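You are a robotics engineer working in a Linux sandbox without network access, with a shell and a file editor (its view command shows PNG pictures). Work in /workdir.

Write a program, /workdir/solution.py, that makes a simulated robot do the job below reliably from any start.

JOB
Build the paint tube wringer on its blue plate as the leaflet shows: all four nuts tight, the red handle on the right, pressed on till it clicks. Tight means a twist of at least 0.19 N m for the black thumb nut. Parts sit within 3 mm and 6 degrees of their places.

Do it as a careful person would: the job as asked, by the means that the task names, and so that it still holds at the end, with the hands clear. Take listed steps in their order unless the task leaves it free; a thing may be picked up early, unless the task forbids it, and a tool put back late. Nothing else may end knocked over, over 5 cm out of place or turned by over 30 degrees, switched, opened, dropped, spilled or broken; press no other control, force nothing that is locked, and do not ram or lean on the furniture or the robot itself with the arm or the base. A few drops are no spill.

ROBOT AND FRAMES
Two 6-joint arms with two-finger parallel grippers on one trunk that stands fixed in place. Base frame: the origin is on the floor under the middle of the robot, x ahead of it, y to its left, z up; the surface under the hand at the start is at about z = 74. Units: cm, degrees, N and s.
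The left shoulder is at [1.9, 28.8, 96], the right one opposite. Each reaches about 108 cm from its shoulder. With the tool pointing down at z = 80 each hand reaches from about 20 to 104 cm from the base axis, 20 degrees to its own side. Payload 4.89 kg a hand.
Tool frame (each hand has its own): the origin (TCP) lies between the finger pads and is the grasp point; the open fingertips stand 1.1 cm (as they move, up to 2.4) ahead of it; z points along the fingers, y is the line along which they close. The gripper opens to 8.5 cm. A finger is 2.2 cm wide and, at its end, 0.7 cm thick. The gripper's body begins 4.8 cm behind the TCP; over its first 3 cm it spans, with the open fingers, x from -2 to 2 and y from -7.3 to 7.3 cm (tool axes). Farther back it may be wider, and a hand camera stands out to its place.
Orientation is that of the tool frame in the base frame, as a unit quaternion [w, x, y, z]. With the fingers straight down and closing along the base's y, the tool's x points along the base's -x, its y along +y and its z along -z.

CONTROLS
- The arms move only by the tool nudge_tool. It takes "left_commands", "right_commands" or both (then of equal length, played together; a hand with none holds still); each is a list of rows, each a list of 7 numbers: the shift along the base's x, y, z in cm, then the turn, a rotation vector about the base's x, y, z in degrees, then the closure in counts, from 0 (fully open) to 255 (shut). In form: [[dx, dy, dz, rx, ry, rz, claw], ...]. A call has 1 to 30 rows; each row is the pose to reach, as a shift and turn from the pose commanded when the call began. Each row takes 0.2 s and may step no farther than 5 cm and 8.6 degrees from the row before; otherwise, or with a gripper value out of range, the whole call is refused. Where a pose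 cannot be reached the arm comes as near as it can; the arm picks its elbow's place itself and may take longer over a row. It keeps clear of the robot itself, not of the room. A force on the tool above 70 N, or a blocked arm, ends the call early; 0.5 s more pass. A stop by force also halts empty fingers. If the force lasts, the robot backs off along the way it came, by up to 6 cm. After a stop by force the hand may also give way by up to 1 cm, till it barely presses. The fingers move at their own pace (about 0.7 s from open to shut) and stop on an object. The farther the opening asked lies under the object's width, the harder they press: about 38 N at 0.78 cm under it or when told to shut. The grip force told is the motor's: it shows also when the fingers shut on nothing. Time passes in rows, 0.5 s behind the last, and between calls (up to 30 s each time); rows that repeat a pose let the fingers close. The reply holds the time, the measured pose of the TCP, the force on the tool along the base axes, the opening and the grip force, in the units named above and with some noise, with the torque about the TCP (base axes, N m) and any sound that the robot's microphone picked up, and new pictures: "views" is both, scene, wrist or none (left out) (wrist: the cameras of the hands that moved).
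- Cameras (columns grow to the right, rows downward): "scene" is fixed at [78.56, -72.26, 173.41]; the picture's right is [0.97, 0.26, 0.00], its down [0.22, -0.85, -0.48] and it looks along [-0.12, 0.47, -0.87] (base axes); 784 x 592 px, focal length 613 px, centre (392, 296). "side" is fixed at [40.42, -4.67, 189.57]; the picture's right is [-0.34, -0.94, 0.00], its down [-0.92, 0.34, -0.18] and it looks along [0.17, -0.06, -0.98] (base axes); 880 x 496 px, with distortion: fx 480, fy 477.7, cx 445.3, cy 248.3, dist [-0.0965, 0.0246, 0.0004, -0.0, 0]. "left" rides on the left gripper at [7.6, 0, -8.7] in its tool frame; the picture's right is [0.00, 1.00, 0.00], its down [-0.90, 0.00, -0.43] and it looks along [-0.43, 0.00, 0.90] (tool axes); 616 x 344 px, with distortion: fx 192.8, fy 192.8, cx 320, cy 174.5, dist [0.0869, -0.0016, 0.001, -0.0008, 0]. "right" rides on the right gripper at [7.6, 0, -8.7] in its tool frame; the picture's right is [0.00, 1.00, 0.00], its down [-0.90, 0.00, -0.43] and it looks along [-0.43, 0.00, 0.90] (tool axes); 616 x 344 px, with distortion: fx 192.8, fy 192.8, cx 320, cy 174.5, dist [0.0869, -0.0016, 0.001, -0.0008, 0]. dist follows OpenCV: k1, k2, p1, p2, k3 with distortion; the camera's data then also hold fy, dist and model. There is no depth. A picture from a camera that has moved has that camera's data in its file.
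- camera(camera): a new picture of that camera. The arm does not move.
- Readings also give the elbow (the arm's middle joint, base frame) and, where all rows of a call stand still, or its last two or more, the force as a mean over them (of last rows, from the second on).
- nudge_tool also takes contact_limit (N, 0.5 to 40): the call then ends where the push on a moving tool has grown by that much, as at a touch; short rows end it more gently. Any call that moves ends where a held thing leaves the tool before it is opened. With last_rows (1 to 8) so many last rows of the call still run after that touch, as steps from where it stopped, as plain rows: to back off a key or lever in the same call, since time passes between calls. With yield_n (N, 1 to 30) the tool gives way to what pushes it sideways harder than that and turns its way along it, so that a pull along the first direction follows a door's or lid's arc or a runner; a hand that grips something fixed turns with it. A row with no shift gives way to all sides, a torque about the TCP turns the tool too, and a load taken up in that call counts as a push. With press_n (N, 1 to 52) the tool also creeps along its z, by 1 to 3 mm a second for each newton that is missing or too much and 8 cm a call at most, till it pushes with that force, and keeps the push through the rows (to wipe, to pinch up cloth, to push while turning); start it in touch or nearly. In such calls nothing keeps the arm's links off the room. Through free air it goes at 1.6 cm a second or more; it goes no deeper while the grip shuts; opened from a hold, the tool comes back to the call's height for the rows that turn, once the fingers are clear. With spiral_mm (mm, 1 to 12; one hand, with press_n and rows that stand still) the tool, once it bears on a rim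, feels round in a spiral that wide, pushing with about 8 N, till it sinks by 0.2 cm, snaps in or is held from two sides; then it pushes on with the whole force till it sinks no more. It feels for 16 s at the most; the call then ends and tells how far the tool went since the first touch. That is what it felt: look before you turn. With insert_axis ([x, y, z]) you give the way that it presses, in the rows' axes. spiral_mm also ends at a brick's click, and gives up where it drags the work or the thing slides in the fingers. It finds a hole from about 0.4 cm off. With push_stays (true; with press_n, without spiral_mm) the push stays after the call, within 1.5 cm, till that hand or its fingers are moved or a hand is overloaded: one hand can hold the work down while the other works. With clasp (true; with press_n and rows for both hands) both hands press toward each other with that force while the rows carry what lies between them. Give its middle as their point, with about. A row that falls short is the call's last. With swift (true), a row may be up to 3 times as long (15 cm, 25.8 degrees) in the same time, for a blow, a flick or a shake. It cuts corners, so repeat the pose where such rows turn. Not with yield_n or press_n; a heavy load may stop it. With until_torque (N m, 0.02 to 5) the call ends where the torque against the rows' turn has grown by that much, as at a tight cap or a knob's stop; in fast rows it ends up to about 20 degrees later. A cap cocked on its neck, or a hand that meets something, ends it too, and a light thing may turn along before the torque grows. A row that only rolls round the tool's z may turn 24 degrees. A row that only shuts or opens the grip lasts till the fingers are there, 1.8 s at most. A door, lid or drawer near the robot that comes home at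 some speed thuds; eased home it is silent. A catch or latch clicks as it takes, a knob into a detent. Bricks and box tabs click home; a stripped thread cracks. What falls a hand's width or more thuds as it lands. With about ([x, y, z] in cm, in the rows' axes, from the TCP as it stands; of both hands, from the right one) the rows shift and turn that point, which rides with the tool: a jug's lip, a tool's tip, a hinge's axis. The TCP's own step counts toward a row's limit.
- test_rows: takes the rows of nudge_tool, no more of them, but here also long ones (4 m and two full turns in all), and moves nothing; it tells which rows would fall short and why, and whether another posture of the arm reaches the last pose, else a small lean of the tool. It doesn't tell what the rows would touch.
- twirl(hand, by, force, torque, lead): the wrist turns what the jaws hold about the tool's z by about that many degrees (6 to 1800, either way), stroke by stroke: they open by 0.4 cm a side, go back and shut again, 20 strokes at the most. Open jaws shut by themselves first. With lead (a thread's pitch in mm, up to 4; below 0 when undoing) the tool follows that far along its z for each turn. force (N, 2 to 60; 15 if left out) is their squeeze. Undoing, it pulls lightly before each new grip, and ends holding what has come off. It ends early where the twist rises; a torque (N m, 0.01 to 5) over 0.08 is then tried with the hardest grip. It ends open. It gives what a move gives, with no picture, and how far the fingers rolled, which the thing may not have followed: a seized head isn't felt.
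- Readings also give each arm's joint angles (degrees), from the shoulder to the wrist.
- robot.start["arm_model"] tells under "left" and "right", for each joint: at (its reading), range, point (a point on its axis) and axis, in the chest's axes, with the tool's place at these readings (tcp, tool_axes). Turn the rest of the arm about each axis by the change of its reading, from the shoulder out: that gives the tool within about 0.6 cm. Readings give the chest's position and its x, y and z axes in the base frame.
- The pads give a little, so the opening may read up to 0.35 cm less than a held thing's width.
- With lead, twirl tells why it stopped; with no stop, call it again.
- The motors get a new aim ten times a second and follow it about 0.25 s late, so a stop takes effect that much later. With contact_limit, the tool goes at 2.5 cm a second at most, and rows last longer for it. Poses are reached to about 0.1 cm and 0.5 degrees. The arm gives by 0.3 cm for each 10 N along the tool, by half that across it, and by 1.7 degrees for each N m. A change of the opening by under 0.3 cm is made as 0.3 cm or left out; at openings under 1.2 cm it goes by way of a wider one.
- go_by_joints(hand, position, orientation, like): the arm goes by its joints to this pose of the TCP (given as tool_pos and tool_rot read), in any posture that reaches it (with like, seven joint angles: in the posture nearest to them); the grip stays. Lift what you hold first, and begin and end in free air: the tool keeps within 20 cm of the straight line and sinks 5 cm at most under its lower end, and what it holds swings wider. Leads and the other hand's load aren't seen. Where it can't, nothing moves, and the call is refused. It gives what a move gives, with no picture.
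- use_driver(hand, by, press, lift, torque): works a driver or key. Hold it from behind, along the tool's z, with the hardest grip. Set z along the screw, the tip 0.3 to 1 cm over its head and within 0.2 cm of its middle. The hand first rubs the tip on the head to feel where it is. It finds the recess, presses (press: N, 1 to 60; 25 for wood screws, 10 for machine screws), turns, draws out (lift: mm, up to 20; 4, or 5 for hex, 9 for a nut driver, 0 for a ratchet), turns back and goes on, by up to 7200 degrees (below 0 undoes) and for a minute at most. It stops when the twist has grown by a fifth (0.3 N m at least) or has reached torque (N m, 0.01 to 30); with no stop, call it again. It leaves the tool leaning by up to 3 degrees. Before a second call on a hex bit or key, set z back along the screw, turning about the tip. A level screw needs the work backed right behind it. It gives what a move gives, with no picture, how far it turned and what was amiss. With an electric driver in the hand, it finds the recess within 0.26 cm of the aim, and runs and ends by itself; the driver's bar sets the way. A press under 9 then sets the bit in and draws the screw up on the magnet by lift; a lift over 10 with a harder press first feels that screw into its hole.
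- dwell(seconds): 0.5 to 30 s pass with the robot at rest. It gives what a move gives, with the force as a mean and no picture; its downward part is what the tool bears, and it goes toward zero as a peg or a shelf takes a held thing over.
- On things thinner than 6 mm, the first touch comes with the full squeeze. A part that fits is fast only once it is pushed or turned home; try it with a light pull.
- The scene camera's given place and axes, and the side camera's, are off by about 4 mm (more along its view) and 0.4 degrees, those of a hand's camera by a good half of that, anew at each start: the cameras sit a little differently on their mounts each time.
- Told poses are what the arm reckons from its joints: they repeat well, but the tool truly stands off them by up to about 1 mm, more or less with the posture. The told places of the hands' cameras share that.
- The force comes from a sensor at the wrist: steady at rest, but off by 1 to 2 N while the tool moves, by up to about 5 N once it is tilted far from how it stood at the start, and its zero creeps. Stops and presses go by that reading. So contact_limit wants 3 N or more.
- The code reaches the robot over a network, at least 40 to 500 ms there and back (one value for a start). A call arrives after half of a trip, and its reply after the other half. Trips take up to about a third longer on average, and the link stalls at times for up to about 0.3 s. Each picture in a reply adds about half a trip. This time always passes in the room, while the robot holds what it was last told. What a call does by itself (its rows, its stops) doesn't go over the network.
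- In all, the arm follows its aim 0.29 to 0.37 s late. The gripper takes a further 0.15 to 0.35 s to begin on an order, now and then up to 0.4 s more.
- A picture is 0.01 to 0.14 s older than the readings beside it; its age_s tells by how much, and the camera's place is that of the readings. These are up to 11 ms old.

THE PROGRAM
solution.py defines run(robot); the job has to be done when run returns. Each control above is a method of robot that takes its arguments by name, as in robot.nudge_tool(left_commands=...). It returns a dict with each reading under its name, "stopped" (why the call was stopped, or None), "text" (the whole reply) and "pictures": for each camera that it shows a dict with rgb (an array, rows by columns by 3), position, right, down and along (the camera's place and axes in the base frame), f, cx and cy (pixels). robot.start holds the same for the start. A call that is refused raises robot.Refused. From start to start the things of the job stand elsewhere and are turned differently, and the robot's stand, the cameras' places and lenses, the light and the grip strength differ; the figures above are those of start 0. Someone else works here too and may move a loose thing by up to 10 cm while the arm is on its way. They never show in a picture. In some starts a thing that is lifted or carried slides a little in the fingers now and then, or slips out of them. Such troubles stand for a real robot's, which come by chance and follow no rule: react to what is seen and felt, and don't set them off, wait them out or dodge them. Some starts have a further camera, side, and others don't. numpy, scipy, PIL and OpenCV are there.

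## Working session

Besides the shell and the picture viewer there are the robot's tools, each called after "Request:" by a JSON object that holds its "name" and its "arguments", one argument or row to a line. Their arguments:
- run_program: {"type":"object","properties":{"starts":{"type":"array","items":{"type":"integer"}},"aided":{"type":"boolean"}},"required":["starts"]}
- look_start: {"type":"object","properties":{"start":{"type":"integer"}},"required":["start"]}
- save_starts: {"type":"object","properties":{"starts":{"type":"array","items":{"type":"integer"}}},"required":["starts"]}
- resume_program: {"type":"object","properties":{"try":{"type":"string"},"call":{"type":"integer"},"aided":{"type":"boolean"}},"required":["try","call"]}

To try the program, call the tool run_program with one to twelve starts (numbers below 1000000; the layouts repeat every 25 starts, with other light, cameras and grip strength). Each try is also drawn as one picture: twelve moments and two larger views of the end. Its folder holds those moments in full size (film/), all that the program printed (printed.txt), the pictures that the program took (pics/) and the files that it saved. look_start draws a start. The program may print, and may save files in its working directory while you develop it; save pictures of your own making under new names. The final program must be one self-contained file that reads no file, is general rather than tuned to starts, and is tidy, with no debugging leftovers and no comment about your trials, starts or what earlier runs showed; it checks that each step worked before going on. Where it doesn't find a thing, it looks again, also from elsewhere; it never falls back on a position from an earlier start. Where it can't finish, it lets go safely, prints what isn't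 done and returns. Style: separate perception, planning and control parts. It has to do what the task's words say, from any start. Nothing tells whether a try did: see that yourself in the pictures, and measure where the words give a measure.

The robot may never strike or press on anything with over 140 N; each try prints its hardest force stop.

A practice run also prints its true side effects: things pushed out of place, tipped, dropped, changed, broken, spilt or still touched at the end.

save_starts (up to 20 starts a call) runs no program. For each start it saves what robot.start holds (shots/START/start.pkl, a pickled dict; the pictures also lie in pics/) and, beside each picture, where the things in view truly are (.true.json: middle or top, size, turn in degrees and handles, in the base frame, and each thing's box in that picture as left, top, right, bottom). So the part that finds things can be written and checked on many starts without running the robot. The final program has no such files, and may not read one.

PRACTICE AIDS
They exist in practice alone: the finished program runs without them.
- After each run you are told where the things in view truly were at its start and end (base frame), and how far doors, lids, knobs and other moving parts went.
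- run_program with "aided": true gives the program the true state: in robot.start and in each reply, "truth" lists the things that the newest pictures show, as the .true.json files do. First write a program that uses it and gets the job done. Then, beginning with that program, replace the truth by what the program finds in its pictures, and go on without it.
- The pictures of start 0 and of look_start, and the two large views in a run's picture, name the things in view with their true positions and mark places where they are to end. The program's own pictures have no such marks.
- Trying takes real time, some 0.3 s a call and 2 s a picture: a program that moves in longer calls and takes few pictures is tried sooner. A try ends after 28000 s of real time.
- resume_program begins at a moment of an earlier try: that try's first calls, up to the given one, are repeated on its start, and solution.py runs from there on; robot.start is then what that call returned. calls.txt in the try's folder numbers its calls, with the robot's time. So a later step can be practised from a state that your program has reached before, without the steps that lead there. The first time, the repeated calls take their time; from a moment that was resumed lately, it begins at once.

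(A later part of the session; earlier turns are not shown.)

```bash
cd /workdir; cat src/e_control.py
```

```text
# ======================================================================================
# Control
# ======================================================================================

LIGHT_TOUCH, BUMP = 5, 12
NUT_TORQUE, NUT_PITCH, NUT_RUN = 0.3, 1.0, 2200  # N m, mm, degrees from stud's end to bar
HANDLE_BORE, HANDLE_PUSH = 1.6, 58


def claw_for(opening):
    return int(round(255 * np.clip(1 - opening / WIDEST, 0, 1)))


class Arm:
    """One arm with its gripper and camera. Every move starts from the measured pose."""

    ROWS, ROW_SHIFT, ROW_TURN = 30, 4.5, 8.0

    def __init__(self, robot, side):
        self.robot, self.side = robot, side
        self.reach = Reach(robot.start, side)
        self.mount = CAMERA_MOUNT
        self.claw = 0
        self.grasp = None
        self.taken_at = None  # the tool's pose when it took the part that it holds
        self.as_taken = None  # where the camera saw that part in the fingers then
        self.heard = []
        self.read(robot.start)

    def read(self, reply):
        w, *xyz = reply[f"{self.side}_tool_rot"]
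        self.tool = pose(reply[f"{self.side}_tool_pos"], Rotation.from_quat([*xyz, w]).as_matrix())
        self.opening = reply[f"{self.side}_opening"]
        self.force = np.array(reply[f"{self.side}_ft_force"])
        self.heard += [line for line in reply["text"].splitlines() if line.startswith("heard")]
        return reply

    def call(self, control, **arguments):
        try:
            return self.read(control(**arguments))
        except self.robot.Refused as refusal:
            raise Trouble(f"the robot refused a call ({refusal})") from refusal

    @property
    def position(self):
        return self.tool[:3, 3]

    @property
    def tip_height(self):
        return apply(self.tool, tip_ahead(self.opening) * Z)[2]

    @property
    def holding(self):
        return self.grasp is not None and abs(self.opening - self.grasp.width) < 0.4

    @property
    def load(self):
        return Thing(self.grasp.kind, self.tool @ self.grasp.held)

    def look(self):
        picture = self.play([self.tool], views="wrist")["pictures"][self.side]
        return View.from_hand(picture, self.position, self.mount, self.opening)

    def play(self, poses, **options):
        """One call whose rows are these poses."""
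        rows = [[*map(float, target[:3, 3] - self.position),
                 *map(float, turn_vector(target[:3, :3] @ self.tool[:3, :3].T)), self.claw]
                for target in poses]
        reply = self.call(self.robot.nudge_tool, **{f"{self.side}_commands": rows}, **options)
        if self.grasp is not None and not self.holding:
            raise Trouble("it has slipped out of the fingers")
        return reply

    def move(self, *targets, pace=1.0, **options):
        """Go through the poses on straight lines, in free air."""
        rows = []
        for start, end in zip((self.tool, *targets), targets):
            rows += self.reach.line(start, end, self.ROW_SHIFT * pace, self.ROW_TURN)
        rows.append(rows[-1])
        while rows:
            count = 1
            while count < min(len(rows), self.ROWS) and turn_between(self.tool, rows[count]) < 165:
                count += 1
            reply = self.play(rows[:count], **options)
            if reply["stopped"] or np.linalg.norm(self.position - rows[count - 1][:3, 3]) > 1.5:
                raise Trouble(f"the {self.side} arm fell short ({reply['stopped']})")
            rows = rows[count:]

    def creep(self, target):
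        """Go slowly to a pose near other things, ready to stop at a bump."""
        self.move(target, pace=0.3, contact_limit=BUMP)

    def settle(self, target):
        """Go to the pose, and take up what is left of the arm's error."""
        for _ in range(3):
            self.creep(target)
            error = np.linalg.norm(self.position - target[:3, 3])
            if error < 0.06 and turn_between(self.tool, target) < 0.3:
                return

    def lift(self, height):
        self.move(shifted(self.tool, height * Z), pace=0.2)

    def feel(self, shift, limit=LIGHT_TOUCH, step=0.4):
        """Go straight until the push has grown by the limit; tells whether it did."""
        count = int(np.clip(np.ceil(np.linalg.norm(shift) / step), 1, self.ROWS))
        rows = [shifted(self.tool, shift * k / count) for k in range(1, count + 1)]
        return bool(self.play(rows, contact_limit=limit)["stopped"])

    def feel_round(self, direction, push):
        """Search for the opening that the held part has just missed."""
        self.play([self.tool] * 3, press_n=push, spiral_mm=4, insert_axis=[*map(float, direction)])

    def grip(self, opening):
        if self.claw != claw_for(opening):
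            self.claw = claw_for(opening)
            self.play([self.tool])

    def let_go(self, gap=0.8):
        """Open by the gap; gives the part as it was left."""
        thing, self.grasp = self.load, None
        self.grip(self.opening + gap)
        return thing

    def twirl(self, by, torque):
        """Screw the nut between the fingers; gives the angle, and whether the torque was met."""
        self.grasp = None
        reply = self.call(self.robot.twirl, hand=self.side, by=by, torque=torque,
                          lead=float(np.copysign(NUT_PITCH, by)))
        self.claw = claw_for(self.opening)
        return abs(reply.get("fingers rolled", 0)), "torque asked for" in (reply["stopped"] or "")


class Hands:
    """Takes the arms about the bench, one at a time, and picks parts up and sets them down."""

    def __init__(self, robot):
        self.right, self.left = Arm(robot, "right"), Arm(robot, "left")
        self.bench = None
        self.working = self.left

    def planner(self, arm):
        return Planner(self.bench, arm.reach)

    def go(self, arm, goal):
        """Travel clear of all that is known, once the other arm has made room."""
        if self.working is not arm:
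            self.park()
            self.working = arm
        if self.bench is None:
            return arm.move(goal)
        planner = self.planner(arm)
        up, over = planner.route(arm.tool, goal, arm.opening, arm.grasp)
        pace = 0.6 if arm.grasp else 1.0
        if planner.lowest(goal, arm.opening, arm.grasp) > self.bench.level + STUD_TOP + 2:
            return arm.move(up, over, goal, pace=pace)
        arm.move(up, over, pace=pace)
        if np.linalg.norm(over - goal) > 0.1:
            arm.creep(goal)

    def park(self):
        self.go(self.working, PARKED[self.working.side])

    def look_from(self, arm, tools):
        views = []
        for tool in tools:
            self.go(arm, tool)
            arm.grip(WIDEST)
            views.append(arm.look())
        return views

    def withdraw(self, arm):
        """Draw the hand back along its fingers until they are free to open and shut."""
        planner = self.planner(arm)
        ways = [backed(arm.tool, back) for back in np.arange(1.5, 12, 0.5)]
        arm.move(next((tool for tool in ways if planner.clearance(tool, WIDEST) > 1
                       and planner.clearance(tool, 0) > 0.5), ways[-1]), pace=0.3)

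    def pick_up(self, arm, thing, grasp, tool):
        """Take the part and lift it. A way that fails is not tried again for it."""
        self.bench.blocked.append(tool)
        arm.grip(grasp.opening)
        self.go(arm, backed(tool))
        seen = seen_again(self.bench.unmasked([arm.look()], thing), thing)
        if seen.score < 0.25:
            raise Trouble("it is no longer where it was")
        place = seen.place @ inverse(thing.place) @ tool @ grasp.held
        thing.place, tool = seen.place, grasp.tool(place)
        arm.settle(backed(tool, 0.8 * STANDOFF))
        arm.feel(tool[:3, 3] - arm.position)
        if np.linalg.norm(tool[:3, 3] - arm.position) > 0.3:
            raise Trouble("the fingers met something on their way to it")
        grasp = grasp.closed_on(inverse(arm.tool) @ place)
        arm.grip(0)
        if abs(arm.opening - grasp.width) > 0.35:
            arm.grip(grasp.opening)
            raise Trouble("the fingers did not close on it as they should")
        self.bench.blocked.clear()
        self.bench.loose.remove(thing)
        arm.grasp, arm.taken_at = grasp, arm.tool
        arm.as_taken = in_fingers(arm.look(), grasp.kind, grasp.held)
        arm.lift(2)

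    @staticmethod
    def allow_for_slide(arm):
        """Look at the held part, and correct the grasp if the part has slid down in it."""
        view = arm.look()
        slid = slide(view, arm.as_taken, in_fingers(view, arm.grasp.kind, arm.as_taken))
        if slid > 0.12:
            arm.grasp = replace(arm.grasp, held=shifted(arm.grasp.held, min(slid, 0.6) * Z))

    def set_down(self, arm):
        """Lay the held part on a bare spot of the table or, failing that, where it came from."""
        planner, grasp = self.planner(arm), arm.grasp
        for _ in range(4):
            tool = planner.set_down_pose(grasp, arm.tool, grasp.kind.lays)
            if tool is None:
                break
            self.go(arm, shifted(tool, 3 * Z))
            self.bench.floor.update([arm.look()], self.bench.things + [arm.load])
            if planner.clearance(shifted(tool, 0.5 * Z), grasp.opening, grasp) > 0.4:
                return self.lower_and_leave(arm)
        self.go(arm, shifted(arm.taken_at, 3 * Z))
        self.lower_and_leave(arm)

    def lower_and_leave(self, arm):
        arm.feel(-3.6 * Z, 4, step=0.25)
        self.bench.loose.append(arm.let_go())
        self.withdraw(arm)


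class Scout:
    """Finds the plate and the parts with the hands' cameras."""

    SURE, LESS_SURE, IN_PLACE = 0.58, 0.45, 0.36

    def __init__(self, hands):
        self.hands = hands
        self.last_seen = {}

    def survey(self, yaw):
        hands = self.hands
        return {arm: hands.look_from(arm, filter(arm.reach.allows, survey_poses(arm.side, yaw)))
                for arm in (hands.left, hands.right)}

    def set_up(self):
        """Find the plate, calibrate the cameras on it and take stock of the parts."""
        hands = self.hands
        right, left = hands.right, hands.left
        for yaw in (0, 60, -60):
            views = self.survey(yaw)
            for arm in views:
                arm.mount = rough_mount(views[arm])
            plates = spot([view.remounted(right.mount) for view in views[right]], [PLATE], TABLE)
            if plates and plates[0].score > 0.4:
                break
        else:
            raise Trouble("the plate is nowhere to be seen")
        plate = plates[0]
        close = best_views(views[right], plate) + hands.look_from(right, plate_poses(plate))
        right.mount, plate.place = calibrate(close, right.mount, plate.place, (1, 1, 0.1, 3))
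        plate.place[2, 3] = self.touch_plate(plate) - PLATE_TOP
        right.mount, plate.place = calibrate(close, right.mount, plate.place, (1, 1, 0.005, 3))
        left.mount, _ = calibrate(views[left], left.mount, plate.place, (0.03, 0.03, 0.03, 0.05))
        hands.bench = Bench(plate)
        hands.bench.take_stock([view.remounted(arm.mount) for arm in views for view in views[arm]])

    def touch_plate(self, plate):
        """The height of the plate's top, felt behind the studs."""
        arm = self.hands.right
        above = hand_pose(apply(plate.place, (4.2, 0, 15)), 90)
        arm.move(above)
        arm.grip(0)
        arm.creep(shifted(above, (PLATE_TOP + tip_ahead(0) + 1 - 15) * Z))
        touched = arm.feel(-2 * Z, 4, step=0.1)
        height = arm.tip_height
        arm.move(above)
        if not touched:
            raise Trouble("the plate is not where it was seen")
        return height

    def arms_for(self, point):
        """Both arms, the one that is better placed to work at the point first."""
        right, left = self.hands.right, self.hands.left
        near = right.reach.allows(hand_pose(point + 2 * Z), hand_pose(point + 10 * Z))
        if near or (np.linalg.norm(point - right.reach.pivot)
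                    < np.linalg.norm(point - left.reach.pivot)):
            return right, left
        return left, right

    def find(self, kind):
        """A loose part of the kind, just measured. The table is searched anew while none is."""
        bench = self.hands.bench
        for yaw in (None, 0, 100, -100):
            last_chance = yaw == -100
            if last_chance:
                bench.mistaken.clear()
            if yaw is not None:
                bench.search(sum(self.survey(yaw).values(), []), kind)
            for _ in range(2 * kind.count + 2):
                if kind in self.last_seen:
                    self.look_around(self.last_seen.pop(kind), kind)
                things = [thing for thing in bench.loose if thing.kind is kind]
                if not things:
                    break
                thing = min(things, key=lambda thing: thing.apart(bench.plate.position))
                lenient = last_chance and thing.apart(bench.plate.position) < 35
                if self.inspect(thing, self.LESS_SURE if lenient else self.SURE):
                    return thing
        raise Lost(f"no {kind.name} is to be seen")

    def look_around(self, point, kind):
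        """Look for a missing part from several sides of where it was last."""
        bench, arm = self.hands.bench, self.arms_for(point)[0]
        if tools := self.hands.planner(arm).overlooks(point):
            bench.search(self.hands.look_from(arm, tools), kind)

    def inspect(self, thing, sure):
        """Measure the thing's pose from close by; tells whether it is there."""
        bench, arm = self.hands.bench, self.arms_for(thing.position)[0]
        views = self.hands.look_from(arm, self.hands.planner(arm).viewpoints(thing, arm.tool))
        found = locate(bench.unmasked(views, thing), thing) if views else replace(thing, score=0)
        if found.score < sure or (thing.kind is NUT and lacks_hole(views, found)):
            bench.loose.remove(thing)
            bench.mistaken.append(thing)
            self.last_seen[thing.kind] = thing.position
            return False
        thing.place, thing.score = found.place, found.score
        bench.floor.update(views, bench.things)
        return True

    def sees_in_place(self, seat):
        """Whether the part shows in its seat, from where the hand is or from elsewhere."""
        arm, bench = self.hands.right, self.hands.bench

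        def shown():
            arm.grip(WIDEST)
            views = bench.unmasked([arm.look()], seat)
            return rated(views, seat.kind, seat.place).score > self.IN_PLACE

        if shown():
            return True
        for tool in self.hands.planner(arm).clearest_views(seat):
            self.hands.go(arm, tool)
            if shown():
                return True
        return False


class Builder:
    """Works through the leaflet. The right hand builds; either hand fetches."""

    ATTEMPTS = 12

    def __init__(self, robot):
        self.hands = Hands(robot)
        self.scout = Scout(self.hands)
        self.arm = self.hands.right
        self.to_do = leaflet_steps()

    @property
    def bench(self):
        return self.hands.bench

    def build(self):
        self.scout.set_up()
        while self.to_do:
            kind, seat = self.to_do[0]
            self.install(Thing(kind, self.bench.plate.place @ pose(seat)))
            self.to_do.pop(0)

    def install(self, seat):
        """Fetch a part, fit it and check it; after any trouble, carry on from what is left."""
        for attempt in range(self.ATTEMPTS):
            try:
                if attempt:
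                    self.recover()
                if seat not in self.bench.fixed and self.fetch(seat.kind):
                    self.fit(seat)
                if seat in self.bench.fixed:
                    return self.check(seat)
            except Lost:
                raise
            except Trouble as trouble:
                print(f"{seat.kind.name}: {trouble}")
        raise Trouble(f"the {seat.kind.name} could not be fitted")

    def fetch(self, kind):
        """Take a part so that it can go into its seat, or else set it down handier."""
        hands = self.hands
        thing = self.scout.find(kind)
        if plan := hands.planner(self.arm).grasp_for_seat(thing):
            hands.pick_up(self.arm, thing, *plan)
            return True
        for arm in self.scout.arms_for(thing.position):
            if plan := hands.planner(arm).grasp_to_shift(thing):
                hands.pick_up(arm, thing, *plan)
                hands.set_down(arm)
                return False
        self.bench.blocked.clear()
        raise Trouble("it lies where the fingers cannot take it")

    def recover(self):
        """Come back to an empty hand in free air."""
        arm = self.hands.working
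        if arm.holding:
            arm.lift(2)
            return self.hands.set_down(arm)
        if arm.grasp is not None:
            self.scout.last_seen[arm.grasp.kind] = arm.load.position
            arm.grasp = None
        self.hands.withdraw(arm)

    def fit(self, seat):
        kind = seat.kind
        if kind is HANDLE:
            self.press_on(seat)
        else:
            self.lower_into(seat)
        if kind is NUT:
            self.tighten(seat)
        else:
            self.arm.let_go(0.35 if kind is SILVER else 0.8)
        self.bench.fixed.append(seat)
        self.hands.withdraw(self.arm)

    def check(self, seat):
        """Make sure of a part that merely lies in its seat; nuts and handle were felt to hold."""
        if seat.kind in (NUT, HANDLE):
            return
        if (seat.kind is WHITE and not self.press_flush(seat)) or not self.scout.sees_in_place(seat):
            self.bench.fixed.remove(seat)
            self.bench.loose.append(replace(seat))
            raise Trouble("it has not stayed in its seat")

    def line_up(self, seat, offset):
        """Bring the held part to an offset from its seat; gives the tool's pose at the seat."""
        arm, planner = self.arm, self.hands.planner(self.arm)
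        target = planner.seat_pose(arm.grasp, seat.place, arm.tool)
        self.hands.go(arm, shifted(target, offset + unit(offset)))
        self.hands.allow_for_slide(arm)
        target = planner.seat_pose(arm.grasp, seat.place, arm.tool)
        arm.settle(shifted(target, offset))
        return target

    def lower_into(self, seat):
        arm, kind = self.arm, seat.kind
        depth = self.bench.level + kind.mouth + 0.35 - seat.position[2]
        level = self.line_up(seat, depth * Z)[2, 3]
        beyond = 0 if kind is WHITE else 0.5
        arm.feel((kind.short - beyond - depth) * Z)
        if arm.position[2] - level > kind.short + 0.35:
            arm.feel_round(-Z, 8)
        if arm.position[2] - level > kind.short + 0.35:
            arm.lift(level + depth - arm.position[2])
            raise Trouble("it did not go down into its seat")

    def press_flush(self, seat):
        """Push a top block down with shut fingers; tells whether it is flush with its cheek."""
        arm, flush = self.arm, self.bench.level + CHEEK_TOP
        above = hand_pose((*seat.position[:2], flush + tip_ahead(0) + 1.5),
                          180 * round(arm.reach.yaw(arm.tool) / 180))
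        self.hands.go(arm, above)
        arm.grip(0)
        for push in (10, 25):
            arm.settle(above)
            arm.feel(-2.6 * Z, push, step=0.2)
            proud = arm.tip_height - flush
            self.hands.withdraw(arm)
            if proud < 0.25:
                return True
        return False

    def tighten(self, seat):
        """Run the nut down its stud until it is tight; take it off if it binds or spins."""
        arm, grasp, rolled = self.arm, self.arm.grasp, 0
        for by in (360, 1800, 1800, 1800, 1800):
            angle, tight = arm.twirl(by, NUT_TORQUE)
            rolled += angle
            if tight and rolled > 0.75 * NUT_RUN:
                return
            self.reach_round_nut(seat, NUT_RUN - rolled)
            if tight:
                break
        for _ in range(5):
            arm.twirl(-1800, 2 * NUT_TORQUE)
            if arm.opening < grasp.width + 0.4:
                break
        arm.grasp, arm.claw = grasp, 255
        raise Trouble("it did not run down its stud")

    def reach_round_nut(self, seat, still_to_turn):
        """Set the open fingers over the whole height of the nut's head."""
        arm, width = self.arm, NUT.sites[0].width
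        if arm.opening < width + 0.6:
            self.hands.withdraw(arm)
            arm.grip(width + 1.2)
        height = max(still_to_turn, 0) / 360 * NUT_PITCH / 10 + tip_ahead(width) - 0.2
        arm.settle(hand_pose(seat.position + height * Z, arm.reach.yaw(arm.tool)))

    def press_on(self, seat):
        """Slide the handle onto the gold roller's shaft and push until it clicks."""
        arm, along = self.arm, seat.place[:3, 1]
        home = self.line_up(seat, -(HANDLE_BORE + 0.5) * along)[:3, 3]
        rest = arm.force

        def clicked():
            return any("snap" in sound or "click" in sound for sound in arm.heard)

        def push():
            return (rest - arm.force) @ along

        def to_go():
            return (home - arm.position) @ along

        arm.heard.clear()
        arm.feel((HANDLE_BORE + 0.8) * along, 18, step=0.12)
        if to_go() > 0.5:
            arm.feel_round(along, 15)
        while -1 < to_go() < 0.5 and push() < HANDLE_PUSH and not clicked():
            if arm.play([shifted(arm.tool, 0.25 * along)] * 2)["stopped"]:
                break
        if not clicked():
            arm.move(shifted(arm.tool, (to_go() - HANDLE_BORE - 2.5) * along), pace=0.2)
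            raise Trouble("it did not click onto the shaft")
        for _ in range(2):
            arm.play([shifted(arm.tool, -0.035 * push() * along)] * 2)

    def finish(self):
        """Leave both hands empty and clear of the work."""
        for _ in range(3):
            try:
                if self.to_do and self.bench is not None:
                    self.recover()
                return self.hands.park()
            except Trouble as trouble:
                print(f"Clearing the hands: {trouble}")


def run(robot):
    builder = Builder(robot)
    try:
        builder.build()
        print("The wringer is built.")
    except Trouble as trouble:
        print(f"Stopped: {trouble}. Not done:", ", ".join(kind.name for kind, _ in builder.to_do))
    finally:
        builder.finish()
```

```bash
cd /workdir; cat src/a_geometry.py src/b_parts.py
```

```text
import copy
import itertools
from dataclasses import dataclass, replace
from functools import cached_property, lru_cache

import cv2
import numpy as np
from scipy.spatial import ConvexHull
from scipy.spatial.transform import Rotation


# ======================================================================================
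# Geometry (cm, degrees; a pose is a 4 x 4 matrix)
# ======================================================================================

X, Y, Z = np.eye(3)


def pose(position=(0, 0, 0), rotation=np.eye(3)):
    matrix = np.eye(4)
    matrix[:3, :3], matrix[:3, 3] = rotation, position
    return matrix


def turn(vector):
    """Rotation matrix of a rotation vector in degrees."""
    return cv2.Rodrigues(np.radians(np.asarray(vector, float)))[0]


def turn_vector(rotation):
    return Rotation.from_matrix(rotation).as_rotvec(degrees=True)


def turn_between(a, b):
    cosine = ((a[:3, :3] * b[:3, :3]).sum() - 1) / 2
    return np.degrees(np.arccos(np.clip(cosine, -1, 1)))


def swing(start, end):
    """The least rotation that takes one direction to another."""
    return turn(unit(np.cross(start, end)) * angle_between(start, end))


def inverse(matrix):
    return pose(-matrix[:3, :3].T @ matrix[:3, 3], matrix[:3, :3].T)


def apply(matrix, points):
    return np.asarray(points, float) @ matrix[:3, :3].T + matrix[:3, 3]


def shifted(matrix, shift):
    return pose(matrix[:3, 3] + shift, matrix[:3, :3])


def nudged(matrix, step):
    """The pose shifted by step[:3] and turned about its own origin by step[3:]."""
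    return pose(matrix[:3, 3] + step[:3], turn(step[3:]) @ matrix[:3, :3])


def unit(vectors):
    vectors = np.asarray(vectors, float)
    return vectors / (np.linalg.norm(vectors, axis=-1, keepdims=True) + 1e-12)


def angle_between(a, b):
    return np.degrees(np.arccos(np.clip(unit(a) @ unit(b), -1, 1)))


def heading(direction):
    return np.degrees(np.arctan2(direction[1], direction[0]))


def wrapped(angle, period=360):
    return (angle + period / 2) % period - period / 2


def box(x, y, z):
    """Corners of a box; a number stands for a range centred on zero."""
    ranges = [(-r / 2, r / 2) if np.isscalar(r) else r for r in (x, y, z)]
    return np.array(list(itertools.product(*ranges)), float)


def prism(outline, axis, low, high):
    """Corners of a convex outline drawn out along an axis (0, 1 or 2)."""
    return np.vstack([np.insert(np.array(outline, float), axis, level, 1) for level in (low, high)])


def circle(radius, centre=(0, 0), sides=24):
    angles = np.arange(sides) * 2 * np.pi / sides
    return radius * np.c_[np.cos(angles), np.sin(angles)] + centre


def spokes_round(axis):
    """Unit vectors all round an axis."""
    first = unit(np.cross(axis, (0.3, 0.5, 0.7)))
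    return circle(1, sides=20) @ np.array([first, np.cross(axis, first)])


def cylinder(radius, axis, low, high, centre=(0, 0), sides=24):
    return prism(circle(radius, centre, sides), axis, low, high)


class Solid:
    """A union of convex pieces, with points sampled along the edges that a picture shows.

    holes are (centre, normal, radius) of circles that lie in the solid's faces.
    """

    SHARP = np.cos(np.radians(35))

    def __init__(self, pieces, holes=(), spacing=0.14):
        self.pieces = [np.asarray(piece, float) for piece in pieces]
        self.holes = [(np.array(c, float), np.array(n, float), r) for c, n, r in holes]
        self.spacing = spacing
        self.hulls = [ConvexHull(piece) for piece in self.pieces]
        self.planes = [np.unique(hull.equations.round(7), axis=0) for hull in self.hulls]
        self.corners = np.vstack(self.pieces)
        self.radius = np.linalg.norm(self.corners, axis=1).max()

    @cached_property
    def edges(self):
        """Rows of point, tangent, the normals of the two faces, and whether it is sharp."""
        samples = np.vstack([self._edge_samples(hull) for hull in self.hulls])
        samples = samples[self._is_real_edge(samples)]
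        return np.vstack([samples] + [self._hole_samples(*hole) for hole in self.holes])

    @cached_property
    def probes(self):
        """Points on the corners and edges, thinned out, to test for collisions with."""
        points = np.vstack([self.corners, self.edges[:, :3]])
        return points[np.unique(np.round(points / 0.3), axis=0, return_index=True)[1]]

    def _edge_samples(self, hull):
        samples = []
        for face, neighbours in enumerate(hull.neighbors):
            for corner, other in enumerate(neighbours):
                left, right = hull.equations[[face, other], :3]
                if other < face or left @ right > 0.9999:
                    continue
                a, b = hull.points[np.delete(hull.simplices[face], corner)]
                count = max(1, round(np.linalg.norm(b - a) / self.spacing))
                for share in (np.arange(count) + 0.5) / count:
                    samples.append([*(a + share * (b - a)), *unit(b - a), *left, *right,
                                    left @ right < self.SHARP])
        return np.array(samples)

    def _is_real_edge(self, samples):
        """False where an edge is buried in another piece or runs through a flat face."""
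        angles = (np.arange(24) + 0.5) * np.pi / 12
        u, v = samples[:, 6:9], np.cross(samples[:, 3:6], samples[:, 6:9])
        ring = samples[:, None, :3] + 0.01 * (
            np.cos(angles)[:, None] * u[:, None] + np.sin(angles)[:, None] * v[:, None])
        filled = (self.distance(ring) < 0).sum(1)
        return np.where(samples[:, 12] > 0, (abs(filled - 12) > 1) & (filled < 22), filled <= 12)

    @staticmethod
    def _hole_samples(centre, normal, radius):
        spokes = spokes_round(normal)
        normals = np.tile(normal, (len(spokes), 1))
        return np.c_[centre + radius * spokes, np.cross(normal, spokes), normals, normals,
                     np.ones(len(spokes))]

    def placed(self, place):
        return [apply(place, piece) for piece in self.pieces]

    def distance(self, points):
        """A lower bound of the distance to the solid; negative inside it."""
        return np.min([(points @ p[:, :3].T + p[:, 3]).max(-1) for p in self.planes], axis=0)

    def gap(self, points, far):
        """The least distance of any of the points, or `far` if none is nearer."""
        low, high = self.corners.min(0) - far, self.corners.max(0) + far
        near = points[((points > low) & (points < high)).all(1)]
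        return min(far, self.distance(near).min()) if len(near) else far

    def hides(self, points, eye):
        """Which of the points the solid hides from the eye (all in the solid's frame)."""
        hidden = np.zeros(len(points), bool)
        for planes in self.planes:
            start = points @ planes[:, :3].T + planes[:, 3] + 0.012
            slope = (eye - points) @ planes[:, :3].T
            crossing = -start / np.where(abs(slope) < 1e-9, 1e-9, slope)
            enter = np.where(slope <= -1e-9, crossing, 0).max(1)
            leave = np.where(slope > -1e-9, crossing, 1).min(1)
            hidden |= np.maximum(enter, 0) < np.minimum(leave, 1)
        return hidden

    def visible_edges(self, eye):
        """Points and tangents of the edge samples that are seen from the eye."""
        points, tangents, left, right, sharp = np.split(self.edges, (3, 6, 9, 12), axis=1)
        sight = unit(eye - points)
        left, right = (sight * left).sum(1), (sight * right).sum(1)
        facing = np.where(sharp[:, 0] > 0, np.maximum(left, right) > 0.03, left * right < 0)
        index = np.flatnonzero(facing)
        index = index[~self.hides(points[index], eye)]
        return points[index], tangents[index]


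# ======================================================================================
# The parts, the leaflet's steps and the gripper
#
# A part's frame has its origin in the part's middle and lies as in the finished wringer:
# x away from the robot, y along the rollers to the left, z up.
# ======================================================================================

TABLE = 74.0
SIDES = (-1, 1)
HALF_TURNS = [turn(180 * axis) for axis in (X, Y, Z)]

PLATE_TOP, CHEEK_TOP, STUD_TOP = 0.8, 7.1, 9.5
ROLLER_X, STUD_SPREAD, CHEEK_Y = 1.0, 2.6, 5.3
STUDS = [(ROLLER_X + a * STUD_SPREAD, b * CHEEK_Y) for a in (1, -1) for b in (1, -1)]


def plate_solid(stud_foot):
    ramp = [(-5.56, 0.7), (-5.56, 0.85), (-1.59, 3.6), (-1.03, 3.6), (-1.03, 0.7)]
    bolts = [cylinder(0.533, 2, 0.7, 1.1, (4.9 * a, 7.9 * b), 6) for a in SIDES for b in SIDES]
    studs = [cylinder(0.3, 2, stud_foot, STUD_TOP, centre) for centre in STUDS]
    return Solid([box(11.97, 17.96, (0, PLATE_TOP)), prism(ramp, 1, -3.4, 3.4)] + bolts + studs,
                 spacing=0.2)


def board_solid():
    rails = [box((1.2 * side, 2.0 * side), (0.9, 9.6), (0.7, 1.6)) for side in SIDES]
    return Solid([box(10.0, 20.8, (0, 0.8))] + rails, spacing=0.4)


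def cradle_solid():
    forks = [box((1.8 * a, 3.8 * a), (4.9 * b, 5.7 * b), (0.7, 3.0)) for a in SIDES for b in SIDES]
    return Solid([box(9.6, 12.6, (0, 0.8))] + forks, spacing=0.4)


def cheek_solid():
    posts = [box((1.02 * side, 3.8 * side), 1.6, 6.3) for side in SIDES]
    holes = [((STUD_SPREAD * a, 0, 3.15 * b), b * Z, 0.33) for a in SIDES for b in SIDES]
    return Solid(posts + [box(2.2, 1.6, (-3.15, -2.35))], holes)


def block_solid(height, groove_below, groove_above):
    core = (0.45 * groove_below - height / 2, height / 2 - 0.45 * groove_above)
    pieces = [box(1.1, 2.4, core)]
    for side in SIDES:
        pieces.append(box((0.5 * side, 0.97 * side), 2.4, height))
        pieces += [box((0.9 * side, 1.4 * side), (0.85 * end, 1.2 * end), height) for end in SIDES]
    return Solid(pieces, spacing=0.1)


def bar_solid():
    holes = [((STUD_SPREAD * a, 0, 0.5 * b), b * Z, 0.34) for a in SIDES for b in SIDES]
    return Solid([box(7.6, 1.6, 1.0)], holes)


def roller_solid(splined):
    pieces = [cylinder(1.15, 1, -3.9, 3.9), cylinder(0.5, 1, -6.7, 6.7)]
    return Solid(pieces + [cylinder(0.42, 1, -8.4, -6.6)] * splined)


def nut_solid():
    head, boss = cylinder(1.16, 2, -0.23, 0.65, sides=48), cylinder(0.65, 2, -0.65, -0.2)
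    return Solid([head, boss], [(0.65 * side * Z, side * Z, 0.28) for side in SIDES])


def handle_solid():
    """The mouth of its bore lies at y = 2.2."""
    hub = np.vstack([cylinder(0.9, 1, 0.5, 2.2), cylinder(0.4, 1, -0.4, 0.5)])
    wing = np.array([(0, -0.1), (1.48, 0.9), (2.88, 0.22), (2.87, -2.12), (1.28, -2.18),
                     (0, -1.18)])
    wings = [prism(wing * (side, 1), 2, -0.33, 0.33) for side in SIDES]
    return Solid([hub] + wings, [((0, 2.2, 0), Y, 0.42)], spacing=0.1)


@dataclass(eq=False)
class Site:
    """Where a part can be pinched: a point, the line of closing and the width there.

    The line may turn about `axis` by the angles in `rolls`.
    """

    point: tuple
    across: np.ndarray
    width: float
    axis: np.ndarray = None
    rolls: tuple = (0,)


@dataclass(eq=False)
class Kind:
    """A kind of thing. It goes into its seat by its first site."""

    name: str
    colour: str
    solid: Solid
    symmetries: list = ()
    sites: list = ()
    round_about: np.ndarray = None
    count: int = 1
    depth: float = 0.0  # how far the fingertips reach past the first site
    stored_at: float = 0.0  # how high above the table it is kept
    mouth: float = 0.0  # how high above the table its origin is when it begins to go in
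    short: float = 0.0  # how far above its seat it stops while the fingers hold it
    leans: tuple = ()  # tilts at which it can be laid down, so that it stays or rights itself
    hop: float = 0.0  # how far above the table it may be let go

    @property
    def shallowest(self):
        """The least depth at which the fingertips still hold it."""
        return -0.45 if self.round_about is None and self.height(np.eye(3)) > 0.6 else 0.1

    def height(self, rotation):
        """How high its origin lies when it rests on a level surface, turned so."""
        return -(self.solid.corners @ rotation[2, :3]).min()

    @cached_property
    def rests(self):
        """The ways it can lie on a table, from upright to upside down."""
        ways = [np.eye(3), *(turn(90 * axis) for axis in (X, -X, Y, -Y)), HALF_TURNS[1]]
        highest = min(3.3, 2.2 * self.height(ways[0]))
        return sorted((way for way in ways if self.height(way) <= highest), key=self.tilt)

    @cached_property
    def lays(self):
        """The ways it can be put on a table, the best first."""
        leaning = [turn(tilt * axis) for tilt in self.leans for axis in (X, -X, Y, -Y)]
        return sorted(self.rests + leaning, key=self.tilt)

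    def alike(self, place):
        """The poses that look the same as this one."""
        return [place] + [place @ pose(rotation=symmetry) for symmetry in self.symmetries]

    def tilt(self, place):
        """By how much a thing turned so leans from upright."""
        ups = [twin[2, :3] for twin in self.alike(pose(rotation=place[:3, :3]))]
        if self.round_about is None:
            return min(angle_between(up, Z) for up in ups)
        wanted = angle_between(Z, self.round_about)
        return min(abs(angle_between(up, self.round_about) - wanted) for up in ups)

    def levelled(self, place, within):
        """The pose swung onto the way of resting that it is within some degrees of, if any."""
        if self.round_about is None:
            aims = [(axis * np.sign(axis[2]), Z) for axis in place[:3, :3].T]
        else:
            axis = place[:3, :3] @ self.round_about
            aims = [(axis, unit(axis * (1, 1, 0))), (axis, Z * np.sign(axis[2]))]
        now, aim = min(aims, key=lambda pair: angle_between(*pair))
        if angle_between(now, aim) < within:
            return pose(place[:3, 3], swing(now, aim) @ place[:3, :3])
        return None


def block_sites(height):
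    return [Site((0, 0, 0), Y, 2.4), Site((0, 0, 0), X, 2.8), Site((0, 0, 0), Z, height)]


PLATE = Kind("plate", "blue", plate_solid(stud_foot=0.7))
PLATE_MARKS = plate_solid(stud_foot=7.6)  # below their threads the studs mirror the plate
BOARD = Kind("board", "wood", board_solid())
CRADLE = Kind("cradle", "wood", cradle_solid(), HALF_TURNS[2:])

ALL_ROUND = range(-180, 180, 15)
ROLLER_SITES = [Site((0, along, 0), X, 2.3, Y, ALL_ROUND) for along in (0, -2.6, 2.6)]
CHEEK_SITES = [Site((0, 0, 1.6), X, 7.6), Site((2.4, 0, 1.6), Y, 1.6)]
BAR_SITES = [Site((0, 0, 0), X, 7.6), Site((0, 0, 0), Y, 1.6), Site((0, 0, 0), Z, 1.0)]

CHEEK = Kind("cheek", "grey", cheek_solid(), HALF_TURNS[2:], CHEEK_SITES,
             count=2, depth=0.95, mouth=STUD_TOP + 3.15)
BRONZE = Kind("bronze block", "yellow", block_solid(1.5, False, True), HALF_TURNS[2:],
              block_sites(1.5), count=2, depth=0.5, mouth=CHEEK_TOP + 0.75)
SPACER = Kind("black spacer", "black", block_solid(2.5, True, True), HALF_TURNS,
              block_sites(2.5), count=2, depth=-0.1, mouth=CHEEK_TOP + 1.25)
WHITE = Kind("white block", "grey", block_solid(1.4, True, False), HALF_TURNS[2:],
             block_sites(1.4), count=2, mouth=CHEEK_TOP + 0.7, short=0.5)
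SILVER = Kind("silver roller", "grey", roller_solid(False), HALF_TURNS[2:], ROLLER_SITES, Y,
              depth=0.5, stored_at=1.55, mouth=CHEEK_TOP + 0.5, short=0.4)
GOLD = Kind("gold roller", "yellow", roller_solid(True), [], ROLLER_SITES, Y,
            depth=0.7, stored_at=1.55, mouth=CHEEK_TOP + 0.5)
BAR = Kind("red bar", "red", bar_solid(), HALF_TURNS, BAR_SITES,
           count=2, depth=0.3, stored_at=1.6, mouth=STUD_TOP + 0.5, hop=0.7)
NUT = Kind("thumb nut", "black", nut_solid(), [turn(90 * k * Z) for k in (1, 2, 3)],
           [Site((0, 0, 0.2), Y, 2.4, Z, range(0, 90, 15))], Z,
           count=4, depth=0.45, stored_at=0.3, mouth=STUD_TOP + 0.65, short=0.45,
           leans=(45,), hop=0.7)
HANDLE = Kind("red handle", "red", handle_solid(), HALF_TURNS[1:2],
              [Site((0, -0.9, 0), X, 5.78, Y, range(-15, 16, 3))], depth=0.6, stored_at=0.85)
PARTS = [CHEEK, BRONZE, SILVER, SPACER, GOLD, WHITE, BAR, NUT, HANDLE]


@dataclass(eq=False)
class Thing:
    kind: Kind
    place: np.ndarray
    score: float = 1.0  # how well the pictures bear it out, up to 1
    evidence: float = 0.0  # how much of them it explains, to compare its poses by

    @property
    def position(self):
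        return self.place[:3, 3]

    @property
    def shape(self):
        return self.kind.solid, self.place

    @property
    def pieces(self):
        return self.kind.solid.placed(self.place)

    def apart(self, point):
        return np.linalg.norm(self.position - point)


def leaflet_steps():
    """Each part and its seat in the plate's frame, in the leaflet's order."""
    def pair(kind, height):
        return [(kind, (ROLLER_X, side * CHEEK_Y, height)) for side in (1, -1)]

    return [*pair(CHEEK, 3.95), *pair(BRONZE, 2.35), (SILVER, (ROLLER_X, 0, 3.1)),
            *pair(SPACER, 4.35), (GOLD, (ROLLER_X, 0, 5.6)), *pair(WHITE, 6.3), *pair(BAR, 7.6),
            *[(NUT, (x, y, 8.75)) for x, y in STUDS], (HANDLE, (ROLLER_X, -9.0, 5.6))]


DOWN = np.diag([-1.0, 1.0, -1.0])
WIDEST = 8.5
CAMERA_MOUNT = pose((7.58, 0, -8.74), turn((0, -25.5, 0)) @ turn((0, 0, 90)))
WRIST = Solid([cylinder(4.3, 2, -29, -7.8, sides=8), box((3, 10), 4, (-13, -7.8)),
               box((-5.6, -3), 3.6, (-12.2, -8))], spacing=1.0)
WRIST_JOINTS = Solid([cylinder(4.5, 1, -5.5, 10, sides=8), cylinder(4.5, 0, -5.5, 19, (10, 0), 8)],
                     spacing=1.5)


def tip_ahead(opening):
    """How far the fingertips stand ahead of the TCP."""
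    return np.sqrt(5.7 ** 2 - (opening / 2 - 0.55) ** 2) - 3.29


@lru_cache
def finger_solid(opening):
    """The fingers with their links, and the palm, in the tool's frame."""
    tip = np.array([opening / 2, tip_ahead(opening)])
    knuckle, outer = circle(0.62, tip + (0.55, -5.15), 8), circle(0.62, tip + (2.55, -5.25), 8)
    outlines = [(1.1, tip + [(0, 0), (0.7, 0), (0.75, -3.75), (0, -3.75)]),
                (0.7, tip + [(0.6, -0.2), (1.12, -0.65), (1.2, -5), (0.6, -5)]),
                (1.95, np.vstack([knuckle, circle(0.7, (1.1, -8.0), 8)])),
                (1.35, np.vstack([knuckle, outer, circle(0.8, (6.9, -8.4), 8)]))]
    pieces = [prism(outline * (side, 1), 0, -half, half)
              for half, outline in outlines for side in SIDES]
    return Solid(pieces + [box(4.0, 5.0, (-9, -5.1))], spacing=0.5)


def pad_solid(opening):
    tip = tip_ahead(opening)
    return Solid([box(2.2, (side * opening / 2, side * (opening / 2 + 0.6)), (tip - 3.75, tip))
                  for side in SIDES])
```

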